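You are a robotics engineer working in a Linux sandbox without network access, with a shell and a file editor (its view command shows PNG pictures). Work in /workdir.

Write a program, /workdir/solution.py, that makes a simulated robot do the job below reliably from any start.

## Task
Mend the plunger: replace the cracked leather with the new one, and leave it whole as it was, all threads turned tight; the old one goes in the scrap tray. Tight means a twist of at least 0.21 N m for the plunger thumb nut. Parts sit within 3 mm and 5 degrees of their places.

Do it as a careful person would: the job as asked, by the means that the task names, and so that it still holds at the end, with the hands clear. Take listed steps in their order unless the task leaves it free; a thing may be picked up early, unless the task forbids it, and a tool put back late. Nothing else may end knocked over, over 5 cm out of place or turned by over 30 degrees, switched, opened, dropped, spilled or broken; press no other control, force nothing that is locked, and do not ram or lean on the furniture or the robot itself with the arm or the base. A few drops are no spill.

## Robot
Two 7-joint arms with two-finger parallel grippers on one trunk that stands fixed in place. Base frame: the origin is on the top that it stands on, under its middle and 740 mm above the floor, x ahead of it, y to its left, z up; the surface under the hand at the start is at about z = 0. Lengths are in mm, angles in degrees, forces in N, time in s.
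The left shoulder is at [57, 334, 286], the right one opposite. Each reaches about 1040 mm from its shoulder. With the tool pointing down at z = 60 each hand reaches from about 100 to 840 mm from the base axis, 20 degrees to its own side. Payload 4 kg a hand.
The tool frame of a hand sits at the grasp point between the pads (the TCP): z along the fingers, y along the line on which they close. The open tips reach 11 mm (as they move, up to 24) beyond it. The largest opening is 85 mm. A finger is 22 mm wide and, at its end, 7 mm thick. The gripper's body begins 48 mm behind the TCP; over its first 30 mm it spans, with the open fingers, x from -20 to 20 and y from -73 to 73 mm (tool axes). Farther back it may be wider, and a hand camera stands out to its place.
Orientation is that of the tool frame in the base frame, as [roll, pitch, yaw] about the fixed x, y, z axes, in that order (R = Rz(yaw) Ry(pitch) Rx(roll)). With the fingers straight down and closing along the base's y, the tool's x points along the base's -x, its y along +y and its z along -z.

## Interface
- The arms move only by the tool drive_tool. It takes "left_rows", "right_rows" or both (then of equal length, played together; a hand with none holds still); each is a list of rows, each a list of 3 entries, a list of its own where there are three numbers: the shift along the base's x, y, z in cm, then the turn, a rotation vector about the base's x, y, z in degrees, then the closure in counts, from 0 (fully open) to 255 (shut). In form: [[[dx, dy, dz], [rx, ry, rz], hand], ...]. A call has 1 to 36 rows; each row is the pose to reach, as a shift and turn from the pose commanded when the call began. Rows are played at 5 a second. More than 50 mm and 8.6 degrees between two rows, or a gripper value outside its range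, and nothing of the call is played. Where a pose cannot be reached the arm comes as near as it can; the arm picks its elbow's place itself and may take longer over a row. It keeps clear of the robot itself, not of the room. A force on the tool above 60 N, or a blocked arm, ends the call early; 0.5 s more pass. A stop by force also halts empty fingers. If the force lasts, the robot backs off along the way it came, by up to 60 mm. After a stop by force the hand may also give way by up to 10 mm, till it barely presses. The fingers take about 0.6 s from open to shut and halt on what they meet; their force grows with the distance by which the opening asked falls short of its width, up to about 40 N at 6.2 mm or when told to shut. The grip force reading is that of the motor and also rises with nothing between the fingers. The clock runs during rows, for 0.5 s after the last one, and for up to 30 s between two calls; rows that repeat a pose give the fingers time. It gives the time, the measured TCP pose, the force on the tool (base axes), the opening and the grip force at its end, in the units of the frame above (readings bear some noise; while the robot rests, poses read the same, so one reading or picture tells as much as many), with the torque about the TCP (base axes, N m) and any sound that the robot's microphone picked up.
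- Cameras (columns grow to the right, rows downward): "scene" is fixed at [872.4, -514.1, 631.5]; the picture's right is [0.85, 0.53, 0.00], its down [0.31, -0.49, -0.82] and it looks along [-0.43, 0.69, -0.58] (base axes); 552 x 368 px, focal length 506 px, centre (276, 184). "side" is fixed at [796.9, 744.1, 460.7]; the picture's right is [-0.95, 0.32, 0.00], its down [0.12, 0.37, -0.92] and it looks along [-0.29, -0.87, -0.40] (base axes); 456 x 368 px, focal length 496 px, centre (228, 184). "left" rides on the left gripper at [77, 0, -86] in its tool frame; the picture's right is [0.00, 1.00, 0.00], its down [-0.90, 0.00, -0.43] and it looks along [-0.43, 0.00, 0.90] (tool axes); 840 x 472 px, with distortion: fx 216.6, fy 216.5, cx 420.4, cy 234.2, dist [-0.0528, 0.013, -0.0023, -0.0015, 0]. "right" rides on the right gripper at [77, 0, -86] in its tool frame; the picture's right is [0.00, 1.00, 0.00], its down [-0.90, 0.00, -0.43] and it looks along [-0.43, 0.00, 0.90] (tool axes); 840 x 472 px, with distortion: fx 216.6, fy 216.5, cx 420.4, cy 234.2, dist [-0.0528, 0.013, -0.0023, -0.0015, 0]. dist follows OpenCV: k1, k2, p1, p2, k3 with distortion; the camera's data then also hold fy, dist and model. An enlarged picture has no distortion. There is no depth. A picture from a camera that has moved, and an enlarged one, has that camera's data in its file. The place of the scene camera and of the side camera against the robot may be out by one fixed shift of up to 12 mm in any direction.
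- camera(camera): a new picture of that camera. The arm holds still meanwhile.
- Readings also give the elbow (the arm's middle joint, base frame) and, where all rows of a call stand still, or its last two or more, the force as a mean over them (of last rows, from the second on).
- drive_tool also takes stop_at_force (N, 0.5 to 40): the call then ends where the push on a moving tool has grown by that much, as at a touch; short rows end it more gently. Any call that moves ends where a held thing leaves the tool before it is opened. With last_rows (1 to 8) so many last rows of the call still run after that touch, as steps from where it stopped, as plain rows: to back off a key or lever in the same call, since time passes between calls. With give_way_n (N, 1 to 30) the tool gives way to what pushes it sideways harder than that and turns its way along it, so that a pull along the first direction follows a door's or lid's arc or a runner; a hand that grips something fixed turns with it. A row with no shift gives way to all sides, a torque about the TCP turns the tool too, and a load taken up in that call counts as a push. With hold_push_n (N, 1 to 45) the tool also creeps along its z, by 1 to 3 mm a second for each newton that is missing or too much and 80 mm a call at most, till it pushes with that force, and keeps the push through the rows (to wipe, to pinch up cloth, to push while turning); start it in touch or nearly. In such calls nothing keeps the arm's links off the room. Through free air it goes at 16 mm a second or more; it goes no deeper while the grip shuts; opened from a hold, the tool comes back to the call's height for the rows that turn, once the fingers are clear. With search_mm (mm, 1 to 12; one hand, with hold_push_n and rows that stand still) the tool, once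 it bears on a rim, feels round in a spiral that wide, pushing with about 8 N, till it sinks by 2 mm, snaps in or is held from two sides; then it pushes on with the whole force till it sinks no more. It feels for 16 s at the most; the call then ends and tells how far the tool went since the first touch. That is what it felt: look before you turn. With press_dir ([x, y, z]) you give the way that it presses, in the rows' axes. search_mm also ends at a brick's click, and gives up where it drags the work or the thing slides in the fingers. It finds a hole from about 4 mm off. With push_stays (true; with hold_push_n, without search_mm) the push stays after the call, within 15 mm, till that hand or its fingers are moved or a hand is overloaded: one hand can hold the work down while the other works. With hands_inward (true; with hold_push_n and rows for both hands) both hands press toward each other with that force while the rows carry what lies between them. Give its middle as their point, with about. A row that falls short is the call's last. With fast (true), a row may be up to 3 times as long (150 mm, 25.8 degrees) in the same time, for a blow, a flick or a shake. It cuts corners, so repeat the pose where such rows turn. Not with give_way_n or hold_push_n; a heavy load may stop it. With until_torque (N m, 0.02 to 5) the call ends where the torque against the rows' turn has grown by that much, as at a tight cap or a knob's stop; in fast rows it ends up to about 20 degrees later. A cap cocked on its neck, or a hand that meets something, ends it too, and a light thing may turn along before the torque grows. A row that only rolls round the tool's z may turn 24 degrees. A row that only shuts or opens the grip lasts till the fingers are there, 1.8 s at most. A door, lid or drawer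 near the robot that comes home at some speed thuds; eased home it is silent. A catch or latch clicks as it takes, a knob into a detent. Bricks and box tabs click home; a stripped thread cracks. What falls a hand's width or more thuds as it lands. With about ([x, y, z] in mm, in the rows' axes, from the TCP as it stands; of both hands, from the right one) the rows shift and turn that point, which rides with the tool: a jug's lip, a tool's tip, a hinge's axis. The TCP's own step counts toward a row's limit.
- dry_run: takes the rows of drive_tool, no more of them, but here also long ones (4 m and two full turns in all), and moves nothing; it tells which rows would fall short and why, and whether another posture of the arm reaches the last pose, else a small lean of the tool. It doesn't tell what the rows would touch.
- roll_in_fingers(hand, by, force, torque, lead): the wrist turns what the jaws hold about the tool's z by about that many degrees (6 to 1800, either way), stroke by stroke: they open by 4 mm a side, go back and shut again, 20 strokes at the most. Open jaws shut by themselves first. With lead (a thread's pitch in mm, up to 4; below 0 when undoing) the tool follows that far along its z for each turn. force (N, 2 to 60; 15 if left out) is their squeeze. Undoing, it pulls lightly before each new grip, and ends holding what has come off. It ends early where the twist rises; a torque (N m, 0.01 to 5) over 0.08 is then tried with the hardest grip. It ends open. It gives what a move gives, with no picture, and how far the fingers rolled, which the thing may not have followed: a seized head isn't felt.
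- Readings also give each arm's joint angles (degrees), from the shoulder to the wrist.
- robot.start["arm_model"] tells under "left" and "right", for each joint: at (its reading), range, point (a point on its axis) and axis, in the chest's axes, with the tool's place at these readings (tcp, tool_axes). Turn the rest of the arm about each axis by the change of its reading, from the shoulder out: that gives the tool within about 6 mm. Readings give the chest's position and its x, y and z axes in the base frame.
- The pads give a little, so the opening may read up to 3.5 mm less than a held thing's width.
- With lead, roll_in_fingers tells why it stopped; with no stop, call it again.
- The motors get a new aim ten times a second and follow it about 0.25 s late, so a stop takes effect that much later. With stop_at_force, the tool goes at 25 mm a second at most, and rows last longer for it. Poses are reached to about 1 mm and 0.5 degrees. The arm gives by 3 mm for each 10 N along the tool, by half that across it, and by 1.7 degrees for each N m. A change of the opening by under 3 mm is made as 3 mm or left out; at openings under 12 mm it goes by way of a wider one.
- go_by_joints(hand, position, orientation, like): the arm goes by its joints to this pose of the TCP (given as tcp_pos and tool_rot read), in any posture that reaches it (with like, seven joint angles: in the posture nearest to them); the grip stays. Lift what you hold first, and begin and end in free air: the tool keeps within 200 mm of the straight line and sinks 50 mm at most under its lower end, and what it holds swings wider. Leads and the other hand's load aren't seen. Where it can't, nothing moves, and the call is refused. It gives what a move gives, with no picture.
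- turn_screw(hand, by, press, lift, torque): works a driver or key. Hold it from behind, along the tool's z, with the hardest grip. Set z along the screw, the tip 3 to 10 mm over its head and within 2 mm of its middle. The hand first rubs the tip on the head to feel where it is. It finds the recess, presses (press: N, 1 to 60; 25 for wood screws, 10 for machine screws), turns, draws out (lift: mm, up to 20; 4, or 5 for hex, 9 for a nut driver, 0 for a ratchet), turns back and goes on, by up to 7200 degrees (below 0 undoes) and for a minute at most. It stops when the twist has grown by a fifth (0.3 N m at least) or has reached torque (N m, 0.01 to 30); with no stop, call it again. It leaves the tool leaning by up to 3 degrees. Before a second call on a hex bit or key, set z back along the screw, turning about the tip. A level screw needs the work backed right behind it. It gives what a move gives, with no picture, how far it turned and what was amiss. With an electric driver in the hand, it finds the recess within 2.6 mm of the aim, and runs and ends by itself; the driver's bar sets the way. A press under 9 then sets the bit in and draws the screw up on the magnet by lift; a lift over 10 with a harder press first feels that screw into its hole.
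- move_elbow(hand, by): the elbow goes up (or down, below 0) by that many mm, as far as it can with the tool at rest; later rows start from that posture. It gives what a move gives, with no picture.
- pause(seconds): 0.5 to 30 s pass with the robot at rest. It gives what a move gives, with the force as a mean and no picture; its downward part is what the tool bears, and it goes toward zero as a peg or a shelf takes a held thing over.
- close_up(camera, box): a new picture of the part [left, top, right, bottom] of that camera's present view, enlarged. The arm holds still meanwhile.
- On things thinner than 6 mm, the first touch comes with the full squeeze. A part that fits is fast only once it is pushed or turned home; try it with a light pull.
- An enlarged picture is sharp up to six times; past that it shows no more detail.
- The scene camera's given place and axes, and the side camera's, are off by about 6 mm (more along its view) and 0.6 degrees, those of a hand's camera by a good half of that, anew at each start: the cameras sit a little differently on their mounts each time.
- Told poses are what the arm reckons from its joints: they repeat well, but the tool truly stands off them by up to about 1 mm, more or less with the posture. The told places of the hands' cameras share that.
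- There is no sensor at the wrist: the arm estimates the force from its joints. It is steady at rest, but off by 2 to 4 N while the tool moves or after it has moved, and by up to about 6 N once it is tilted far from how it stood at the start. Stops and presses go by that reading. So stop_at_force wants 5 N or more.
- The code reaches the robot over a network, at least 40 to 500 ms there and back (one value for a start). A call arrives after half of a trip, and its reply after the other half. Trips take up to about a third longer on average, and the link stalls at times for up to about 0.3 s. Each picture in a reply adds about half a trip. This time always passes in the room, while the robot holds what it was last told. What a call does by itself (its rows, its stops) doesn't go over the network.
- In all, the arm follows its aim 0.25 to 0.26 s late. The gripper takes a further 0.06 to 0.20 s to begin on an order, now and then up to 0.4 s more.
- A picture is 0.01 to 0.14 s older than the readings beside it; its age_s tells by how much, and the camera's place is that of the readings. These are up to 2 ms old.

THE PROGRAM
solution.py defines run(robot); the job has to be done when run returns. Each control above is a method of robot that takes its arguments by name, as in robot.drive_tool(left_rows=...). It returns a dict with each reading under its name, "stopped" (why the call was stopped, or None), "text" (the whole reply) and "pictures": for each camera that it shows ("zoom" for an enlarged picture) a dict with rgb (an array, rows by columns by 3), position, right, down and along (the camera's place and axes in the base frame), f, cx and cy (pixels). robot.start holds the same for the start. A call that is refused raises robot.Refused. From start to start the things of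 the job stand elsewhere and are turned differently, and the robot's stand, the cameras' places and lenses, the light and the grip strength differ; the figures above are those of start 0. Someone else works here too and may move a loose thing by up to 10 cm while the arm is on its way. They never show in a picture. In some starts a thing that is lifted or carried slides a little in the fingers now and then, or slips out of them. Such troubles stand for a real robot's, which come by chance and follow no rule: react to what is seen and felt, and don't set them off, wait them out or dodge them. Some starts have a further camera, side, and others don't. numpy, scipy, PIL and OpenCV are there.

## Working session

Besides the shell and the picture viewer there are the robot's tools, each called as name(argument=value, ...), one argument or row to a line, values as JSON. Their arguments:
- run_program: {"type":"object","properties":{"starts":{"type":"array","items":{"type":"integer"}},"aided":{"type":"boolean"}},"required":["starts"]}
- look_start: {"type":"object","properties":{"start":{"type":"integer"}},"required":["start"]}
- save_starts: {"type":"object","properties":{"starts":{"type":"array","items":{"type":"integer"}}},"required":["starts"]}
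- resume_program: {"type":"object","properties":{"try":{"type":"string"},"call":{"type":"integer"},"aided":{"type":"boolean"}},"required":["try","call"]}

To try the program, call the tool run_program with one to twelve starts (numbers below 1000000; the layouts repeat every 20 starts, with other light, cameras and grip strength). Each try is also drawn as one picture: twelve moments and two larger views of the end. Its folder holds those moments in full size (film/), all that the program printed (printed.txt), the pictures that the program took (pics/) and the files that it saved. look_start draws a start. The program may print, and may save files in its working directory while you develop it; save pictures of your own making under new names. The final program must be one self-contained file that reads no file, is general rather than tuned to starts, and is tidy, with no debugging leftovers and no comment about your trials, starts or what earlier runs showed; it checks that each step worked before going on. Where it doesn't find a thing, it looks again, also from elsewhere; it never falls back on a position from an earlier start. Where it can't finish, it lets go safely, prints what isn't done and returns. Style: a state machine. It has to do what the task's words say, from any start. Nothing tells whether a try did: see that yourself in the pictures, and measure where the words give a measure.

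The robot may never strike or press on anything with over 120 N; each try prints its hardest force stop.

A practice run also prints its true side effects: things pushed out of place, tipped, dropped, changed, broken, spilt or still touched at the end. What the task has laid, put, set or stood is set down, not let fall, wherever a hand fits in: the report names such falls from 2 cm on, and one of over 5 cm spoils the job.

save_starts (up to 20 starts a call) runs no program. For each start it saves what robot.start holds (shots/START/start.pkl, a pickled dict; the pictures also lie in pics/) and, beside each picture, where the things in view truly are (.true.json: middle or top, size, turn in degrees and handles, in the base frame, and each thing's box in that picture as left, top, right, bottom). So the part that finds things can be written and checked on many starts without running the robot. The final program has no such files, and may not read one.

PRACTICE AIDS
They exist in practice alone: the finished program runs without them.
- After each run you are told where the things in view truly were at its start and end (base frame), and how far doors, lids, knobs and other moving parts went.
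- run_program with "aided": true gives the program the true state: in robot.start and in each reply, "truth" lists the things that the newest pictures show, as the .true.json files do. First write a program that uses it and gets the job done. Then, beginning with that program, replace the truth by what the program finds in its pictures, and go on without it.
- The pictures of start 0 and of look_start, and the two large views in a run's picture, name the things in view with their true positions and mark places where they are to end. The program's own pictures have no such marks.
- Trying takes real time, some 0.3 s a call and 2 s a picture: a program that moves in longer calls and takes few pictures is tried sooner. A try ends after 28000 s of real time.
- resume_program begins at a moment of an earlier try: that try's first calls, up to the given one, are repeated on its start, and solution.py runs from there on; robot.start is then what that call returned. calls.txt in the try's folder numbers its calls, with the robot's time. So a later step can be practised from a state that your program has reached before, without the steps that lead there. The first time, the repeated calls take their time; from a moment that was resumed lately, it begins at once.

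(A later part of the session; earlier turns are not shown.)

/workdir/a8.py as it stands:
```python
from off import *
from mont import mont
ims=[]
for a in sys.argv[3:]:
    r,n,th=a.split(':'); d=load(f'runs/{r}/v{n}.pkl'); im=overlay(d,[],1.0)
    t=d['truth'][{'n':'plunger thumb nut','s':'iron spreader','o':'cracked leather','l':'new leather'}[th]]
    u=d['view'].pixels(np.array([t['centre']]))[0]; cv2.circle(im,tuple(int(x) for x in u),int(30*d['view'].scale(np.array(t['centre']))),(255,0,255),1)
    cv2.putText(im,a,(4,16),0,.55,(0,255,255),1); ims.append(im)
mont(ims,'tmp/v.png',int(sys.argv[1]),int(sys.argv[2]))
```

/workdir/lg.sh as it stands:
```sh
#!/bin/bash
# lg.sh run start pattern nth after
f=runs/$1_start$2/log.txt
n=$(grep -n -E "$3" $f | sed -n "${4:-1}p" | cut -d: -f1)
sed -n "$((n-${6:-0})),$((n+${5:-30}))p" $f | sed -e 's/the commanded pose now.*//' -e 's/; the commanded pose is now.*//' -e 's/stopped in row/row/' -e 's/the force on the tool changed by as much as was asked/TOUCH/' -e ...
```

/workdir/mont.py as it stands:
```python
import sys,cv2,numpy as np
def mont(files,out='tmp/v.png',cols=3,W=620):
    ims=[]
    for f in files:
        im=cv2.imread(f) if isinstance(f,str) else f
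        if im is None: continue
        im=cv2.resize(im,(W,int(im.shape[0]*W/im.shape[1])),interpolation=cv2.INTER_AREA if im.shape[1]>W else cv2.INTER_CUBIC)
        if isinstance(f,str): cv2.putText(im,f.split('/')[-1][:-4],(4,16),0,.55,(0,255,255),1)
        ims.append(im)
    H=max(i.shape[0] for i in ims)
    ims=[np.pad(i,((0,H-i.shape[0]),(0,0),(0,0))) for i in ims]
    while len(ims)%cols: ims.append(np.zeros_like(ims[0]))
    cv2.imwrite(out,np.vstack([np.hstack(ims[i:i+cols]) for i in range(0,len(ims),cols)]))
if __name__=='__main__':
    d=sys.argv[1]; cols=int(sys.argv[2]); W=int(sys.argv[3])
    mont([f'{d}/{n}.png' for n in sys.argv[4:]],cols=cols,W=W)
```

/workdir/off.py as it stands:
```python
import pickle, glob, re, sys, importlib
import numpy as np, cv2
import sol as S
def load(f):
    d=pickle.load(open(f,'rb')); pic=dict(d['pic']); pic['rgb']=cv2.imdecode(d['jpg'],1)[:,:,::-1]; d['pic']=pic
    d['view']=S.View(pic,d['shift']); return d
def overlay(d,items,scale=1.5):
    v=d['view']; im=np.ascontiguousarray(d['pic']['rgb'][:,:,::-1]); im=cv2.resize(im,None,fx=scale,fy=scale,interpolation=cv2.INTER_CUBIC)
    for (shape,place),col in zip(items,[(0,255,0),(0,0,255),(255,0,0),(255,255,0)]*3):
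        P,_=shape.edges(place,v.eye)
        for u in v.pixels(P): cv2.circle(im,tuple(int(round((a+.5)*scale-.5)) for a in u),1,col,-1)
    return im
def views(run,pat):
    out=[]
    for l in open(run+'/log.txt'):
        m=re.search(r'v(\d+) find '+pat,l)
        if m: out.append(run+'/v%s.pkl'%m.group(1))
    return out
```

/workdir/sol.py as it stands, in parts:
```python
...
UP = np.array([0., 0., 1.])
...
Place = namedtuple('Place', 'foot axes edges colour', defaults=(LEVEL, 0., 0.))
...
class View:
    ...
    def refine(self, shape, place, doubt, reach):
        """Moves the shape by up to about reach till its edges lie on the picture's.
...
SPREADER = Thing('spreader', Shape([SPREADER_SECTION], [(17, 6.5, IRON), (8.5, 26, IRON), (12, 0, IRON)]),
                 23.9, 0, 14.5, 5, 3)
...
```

View /workdir/tmp/v.png

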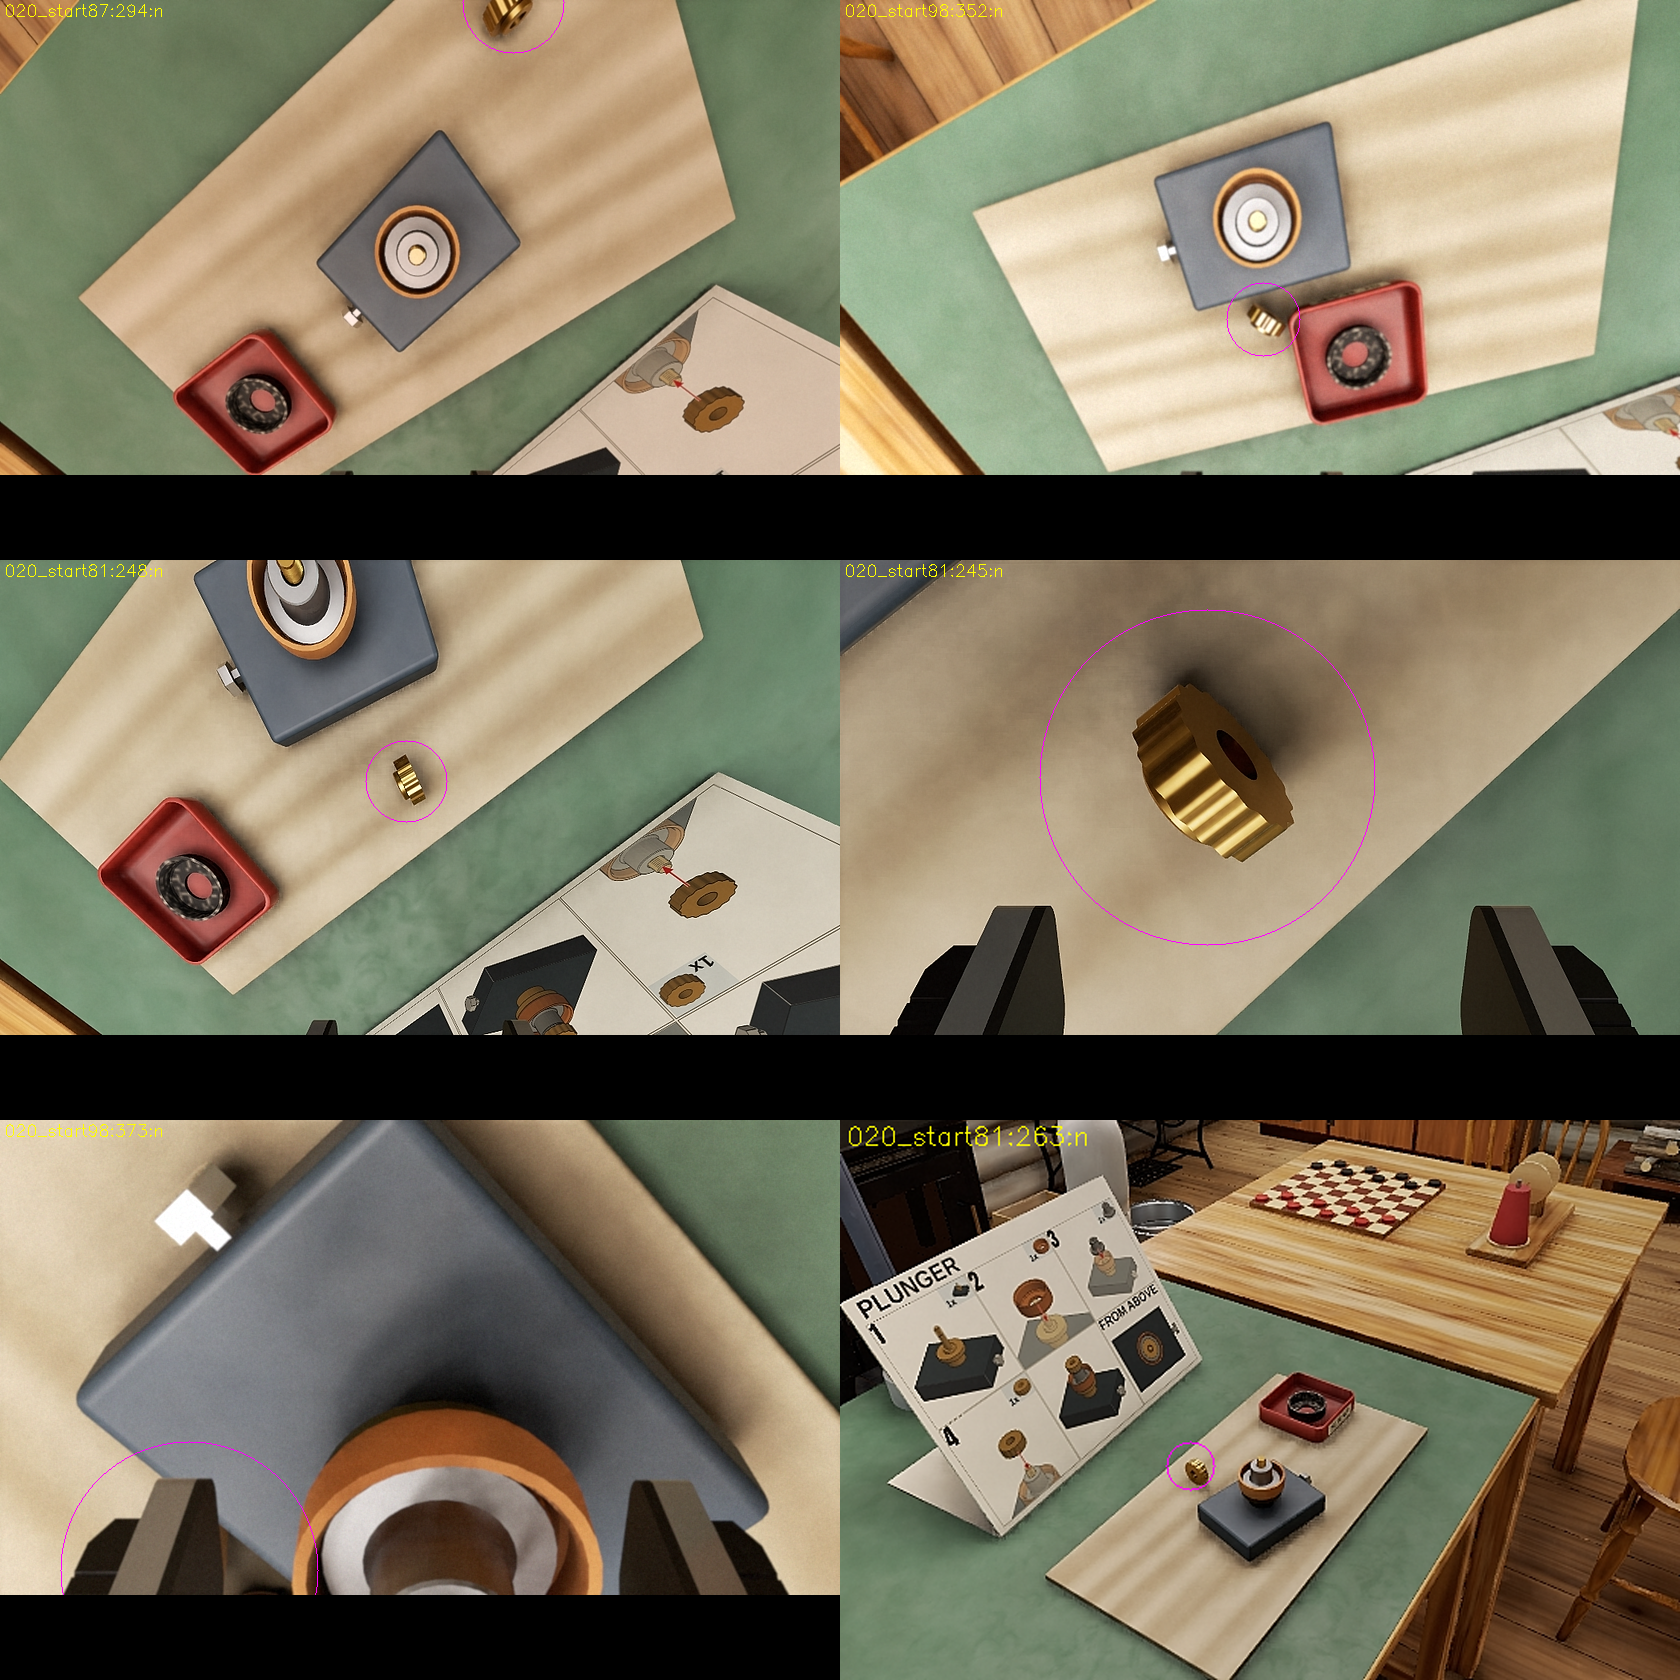

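```bash
cd /workdir; for s in 83 88 93 94 96 98 82 85; do echo "== $s"; grep -E "DROP|SETBACK (fetch|park)|loose spreader|find spreader" runs/020_start$s/log.txt | awk '/DROP/{f=1} f' | awk '/find/{p=$0; next} /loose/{if(p!="" && substr(p,1,13)!=substr($0,1,13))print p; p=""} {print}' | head -${N:-14} | sed -e 's/{.*iron spreader.: (\([^)]*\)).*/\1/' -e 's/\.0\([],]\)/\1/g' -e 's/, /,/g' -e 's/spreader//g' | cut -c1-120; done
```

```text
== 83
 343.1 DROP  at [-19.7,-42.7,-0]
 363.9   v089 loose  [533.7,-82.9,34.7] tilt 0 e0.61 c1.00 err [-1.3,-0.9,-2.3] 0
 365.8   v091 loose  [534,-83.2,34.7] tilt 0 e0.60 c1.00 err [-1,-1.2,-2.3] 0
 375.0 DROP  at [-26.5,-40.4,-0]
 393.5   v108 loose  [533,-80.9,34.7] tilt 0 e0.57 c1.00 err [-1,-0.9,-2.3] 0
 395.6   v110 loose  [532.7,-81.2,34.7] tilt 0 e0.56 c1.00 err [-1.3,-1.2,-2.3] 0
 482.5   v176 loose  [439.3,33.7,8.8] tilt 0 e0.85 c1.00 err [-0.7,-0.3,-0.2] 0
 484.3   v178 loose  [439.1,34.1,8.8] tilt 0 e0.86 c1.00 err [-0.9,0.1,-0.2] 0
== 88
 366.2 DROP  at [-32.9,-19,-0]
 388.2   v103 loose  [326.4,-72.9,-0.1] tilt 0 e0.83 c1.00 err [1.4,-0.9,-0.1] 0
 390.3   v105 loose  [326.1,-72.9,0] tilt 0 e0.83 c1.00 err [1.1,-0.9,0] 0
 404.1 DROP  at [10,-26.7,-0]
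 424.7   v123 loose  [503.9,-146.3,30.2] tilt 112 e0.67 c0.87 err [0.9,0,1.2] 111
 427.2   v125 loose  [503.7,-146,30.2] tilt 112 e0.68 c0.70 err [0.7,0.3,1.2] 111
 544.6   v200 loose  [549.2,-180,8.9] tilt 0 e0.84 c1.00 err [1.2,-1,-0.1] 0
 549.4   v204 loose  [549,-179.9,8.8] tilt 0 e0.85 c1.00 err [1,-0.9,-0.2] 0
== 93
 373.9 DROP  at [-8.8,73.6,0]
 399.3   v092 loose  [590.9,78.3,55.1] tilt 115 e0.30 c0.89 err [42.1,-173,25.7] 111
 416.9   v098 loose  [638.5,60.4,55.2] tilt 113 e0.29 c1.00 err [74.6,-178,26.2] 111
 449.7   v107 loose  [630.1,52.3,23.2] tilt 114 e0.39 c0.98 err [89.8,-189.6,-6] 111
 465.8   v113 loose  [474.2,133.9,25.2] tilt 110 e0.17 c1.00 err [-82.1,-117.5,-3.2] 111
 497.0   v122 loose  [511.8,68.7,23.9] tilt 113 e0.42 c0.83 err [-29.8,-177.2,-5.2] 111
 529.0   v131 loose  [630.5,94.2,18.6] tilt 116 e0.36 c0.99 err [90,-147.8,-11.2] 111
 560.9   v140 loose  [505.9,69.2,20.2] tilt 117 e0.44 c0.50 err [-34.7,-173.1,-9.7] 111
 591.8   v149 loose  [629.8,110.2,17.6] tilt 113 e0.41 c0.93 err [89.5,-132.2,-11.5] 111
 591.8   SETBACK fetch the  cannot be made out [552,240,24],111
 614.4   v158 loose  [588.7,77.8,55.3] tilt 115 e0.32 c0.94 err [40.3,-173.4,25.8] 111
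 632.5   v164 loose  [598.7,81.2,55.1] tilt 114 e0.28 c0.95 err [56.9,-164.8,25.8] 111
 648.8   v170 loose  [468.9,136.4,22.8] tilt 110 e0.20 c1.00 err [-86.7,-115.3,-5.6] 111
 680.2   v179 loose  [629,72.5,16.8] tilt 113 e0.41 c0.99 err [88.8,-169.3,-12.3] 111
== 94
 533.4 DROP  at [-44.1,29.4,-0]
 552.5   v187 loose  [572.9,-151,34.7] tilt 0 e0.65 c1.00 err [-0.1,-2,-2.3] 0
 554.4   v189 loose  [573.1,-150.9,34.7] tilt 0 e0.69 c1.00 err [0.1,-1.9,-2.3] 0
 565.5 DROP  at [38.9,-44.8,0]
 583.9   v207 loose  [622.5,-159.2,55.3] tilt 111 e0.29 c1.00 err [-36.5,82.7,26.6] 111
 597.5   v213 loose  [640.4,-252.4,30] tilt 112 e0.70 c0.99 err [1.4,-3.2,1.2] 111
 603.3   v217 loose  [640.5,-251.9,29.8] tilt 113 e0.66 c0.79 err [1.3,-2.6,0.8] 111
 607.6   SETBACK fetch the fingers met something on their way to the  [651,-251,24],111
== 96
 378.1 DROP  at [-36.2,-53.6,-0]
 399.5   v102 loose  [613.8,-325.7,-0.2] tilt 0 e0.84 c1.00 err [-0.2,0.3,-0.2] 0
 401.7   v104 loose  [613.8,-325.5,-0.1] tilt 0 e0.83 c1.00 err [-0.2,0.5,-0.1] 0
 416.1 DROP  at [16.3,14,0]
 435.8   v122 loose  [757.7,-56.2,30] tilt 110 e0.67 c0.97 err [0.6,0.8,1.6] 111
 443.1   v126 loose  [757.2,-56.5,30] tilt 110 e0.69 c0.98 err [-0,0.5,1.5] 111
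 448.9   SETBACK fetch the fingers met something on their way to the  [752,-68,24],111
 584.8   v219 loose  [757.5,-56.4,30] tilt 110 e0.68 c0.98 err [0.3,0.6,1.5] 111
 615.9   v237 loose  [558.4,-131.1,8.8] tilt 0 e0.87 c1.00 err [-0.6,0.9,-0.2] 0
 621.0   v241 loose  [558.4,-131.3,8.9] tilt 0 e0.84 c1.00 err [-0.6,0.7,-0.1] 0
 661.4   v269 loose  [546.7,-145.8,8.8] tilt 0 e0.86 c1.00 err [-0.3,1.2,-0.2] 0
 663.7   v271 loose  [546.7,-145.8,8.9] tilt 0 e0.85 c1.00 err [-0.3,1.2,-0.1] 0
== 98
 359.4 DROP  at [-3.5,-52.9,0]
 384.3   v090 loose  [598.9,55.2,35] tilt 0 e0.78 c1.00 err [-1.1,0.2,-2] 0
 386.6   v092 loose  [598.8,55.7,34.9] tilt 0 e0.79 c1.00 err [-1.2,0.7,-2.1] 0
 399.2 DROP  at [-27.7,44.3,-0]
 422.8   v110 loose  [573.7,155.9,34.9] tilt 0 e0.71 c1.00 err [-2.3,-0.1,-2.1] 0
 425.3   v112 loose  [573.5,156,34.9] tilt 0 e0.75 c1.00 err [-2.5,-0,-2.1] 0
 635.7   v257 loose  [539.5,253.9,8.6] tilt 0 e0.86 c1.00 err [-1.5,-0.1,-0.4] 0
 637.9   v259 loose  [539.4,253.8,8.7] tilt 0 e0.87 c1.00 err [-1.6,-0.2,-0.3] 0
 672.1   v283 loose  [618.5,244.8,8.6] tilt 0 e0.89 c1.00 err [-1.5,-0.2,-0.4] 0
 674.2   v285 loose  [618.8,244.8,8.7] tilt 0 e0.89 c1.00 err [-1.2,-0.2,-0.3] 0
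 709.0   v309 loose  [618.4,244.7,8.7] tilt 0 e0.89 c1.00 err [-1.6,-0.3,-0.3] 0
 711.3   v311 loose  [618.5,244.7,8.6] tilt 0 e0.90 c1.00 err [-1.5,-0.3,-0.4] 0
 883.2   SETBACK fetch the thumb nut cannot be made out [604,110,75],0
1115.8   SETBACK fetch the thumb nut cannot be made out [604,110,75],0
== 82
 331.7 DROP  at [11.9,-34.4,-0]
 353.1   v087 loose  [518.9,-128.5,8.9] tilt 0 e0.81 c1.00 err [-0.1,0.5,-0.1] 0
 354.8   v089 loose  [518.9,-128.5,8.9] tilt 0 e0.81 c1.00 err [-0.1,0.5,-0.1] 0
 498.4   v203 loose  [519.3,-128.4,8.7] tilt 0 e0.88 c1.00 err [0.3,0.6,-0.3] 0
 509.9 DROP  at [-26,67.7,0]
 529.1   v221 loose  [424.6,95.1,29] tilt 180 e0.70 c1.00 err [0.6,-2.9,-6] 180
 534.4   v225 loose  [424.3,98.3,34.6] tilt 180 e0.49 c1.00 err [0.3,0.3,-0.4] 180
 536.3   SETBACK fetch the right hand fell short of its aim [424,98,22],180
== 85
 360.3 DROP  at [16,10,0]
 400.1   v097 loose  [545,-24.3,55.3] tilt 108 e0.30 c0.87 err [-62.3,-77,27.4] 111
 433.2   v106 loose  [253,95.6,28.5] tilt 110 e0.32 c0.97 err [-372.8,45.9,0.1] 111
 465.3   v115 loose  [628.5,69.6,30.1] tilt 110 e0.60 c1.00 err [3,0.9,1.7] 111
 470.6   v119 loose  [628,69.2,30] tilt 110 e0.65 c0.75 err [2.2,0.8,1.5] 111
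 671.5   v279 loose  [583.7,88.5,8.8] tilt 0 e0.89 c1.00 err [1.7,0.5,-0.2] 0
 675.6   v283 loose  [583.7,88.7,8.8] tilt 0 e0.88 c1.00 err [1.7,0.7,-0.2] 0
 687.0 DROP  at [0.2,-36.5,-0]
 704.6   v301 loose  [493.1,-143.1,8.8] tilt 0 e0.90 c1.00 err [2.1,0.9,-0.2] 0
 706.4   v303 loose  [493.1,-143,8.8] tilt 0 e0.89 c1.00 err [2.1,1,-0.2] 0
 735.8   v328 loose  [599.4,55.2,8.8] tilt 0 e0.89 c1.00 err [1.4,1.2,-0.2] 0
 737.6   v330 loose  [599.6,54.8,8.8] tilt 0 e0.89 c1.00 err [1.6,0.8,-0.2] 0
 767.0   v354 loose  [599.7,54.7,8.8] tilt 0 e0.90 c1.00 err [1.7,0.7,-0.2] 0
 768.8   v356 loose  [599.8,54.6,8.8] tilt 0 e0.90 c1.00 err [1.8,0.6,-0.2] 0
```

```bash
cd /workdir; cat > a9.py <<'E'
from off import *
from sol import *
np.set_printoptions(precision=2, suppress=True, linewidth=200)
for r,n in (('83','091'),('94','189'),('98','092'),('98','112')):
    d=load(f'runs/020_start{r}/v{n}.pkl'); v=d['view']; t=d['truth']['iron spreader']
    f=v.refine(SPREADER.shape,Place(np.array(t['centre'])-13*UP),(3,3,4,0,0,0),2.5); print(f.foot,f.edges,t['centre'],d['truth']['plunger body'])
E
python3 a9.py; python3 a8.py 2 700 020_start83:091:s 020_start93:089:s 020_start94:217:s 020_start96:126:s;  W=210 ./lg.sh 020 94 "SETBACK fetch the fingers met" 1 0 3; W=210 ./lg.sh 020 96 "SETBACK fetch the fingers met" 1 0 3
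```

```text
[534.56 -82.41  36.79] 0.693430072408042 [535.0, -82.0, 50.0] {'name': 'plunger body', 'centre': [562.0, -36.0, 53.0], 'size': [133.0, 90.0, 89.0], 'yaw': 90.0, 'tilt': 0, 'foot_top_z': [9.0, 98.0]}
[ 573.86 -151.08   36.6 ] 0.7723271626487365 [573.0, -149.0, 50.0] {'name': 'plunger body', 'centre': [623.0, -174.0, 53.0], 'size': [133.0, 90.0, 89.0], 'yaw': 27.0, 'tilt': 0, 'foot_top_z': [9.0, 98.0]}
[598.91  54.89  37.  ] 0.9145598813189749 [600.0, 55.0, 50.0] {'name': 'plunger body', 'centre': [605.0, 116.0, 53.0], 'size': [133.0, 90.0, 89.0], 'yaw': 83.0, 'tilt': 0, 'foot_top_z': [9.0, 98.0]}
[574.01 155.54  36.41] 0.8252597111546494 [576.0, 156.0, 50.0] {'name': 'plunger body', 'centre': [605.0, 116.0, 53.0], 'size': [133.0, 90.0, 89.0], 'yaw': 83.0, 'tilt': 0, 'foot_top_z': [9.0, 98.0]}
 603.3   v217 loose spreader [640.5,-251.9,29.8] tilt 113 e0.66 c0.79 err [1.3,-2.6,0.8] 111
 605.3     #218 driv r [656.1,-254.3,69.4] [-180,16,-8] F [0.6,0.8,-0.4] Tz 0.05 o 64.8 g 0.0 j [5,65,0,41,-4,88,-12]  
 607.6     #219 driv r [652.3,-254,52.4] [-180,16,-8] F [-1.2,1.3,1.1] Tz 0.16 o 64.8 g 0.0 j [5,65,0,44,-4,85,-12] row 8 (right hand): TOUCH; 
 607.6   SETBACK fetch the fingers met something on their way to the spreader {'new leather': ([458,-95,18],0),'iron spreader': ([651,-251,24],111),'plunger thumb nut': ([688,-266,16],0),'cracked leather': ([61
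 445.4     #127 driv r [748.2,-77.4,67.4] [180,-26,65] F [1.3,-1.5,0.7] Tz 0.14 o 64.8 g 0.0 j [2,63,-24,56,1,47,53]  
 446.6     #128 driv r [747.6,-77.3,67.5] [180,-26,65] F [0.3,-1.7,-0.4] Tz 0.11 o 64.8 g 0.1 j [2,63,-24,56,1,46,53]  
 448.9     #129 driv r [753.6,-70.3,57] [180,-25,65] F [-0.1,-1.3,1.2] Tz 0.24 o 65.2 g 0.3 j [3,64,-23,55,1,46,52] row 7 (right hand): TOUCH; 
 448.9   SETBACK fetch the fingers met something on their way to the spreader {'new leather': ([521,-194,18],0),'iron spreader': ([752,-68,24],111),'plunger thumb nut': ([594,-253,16],0),'cracked leather': ([68
```

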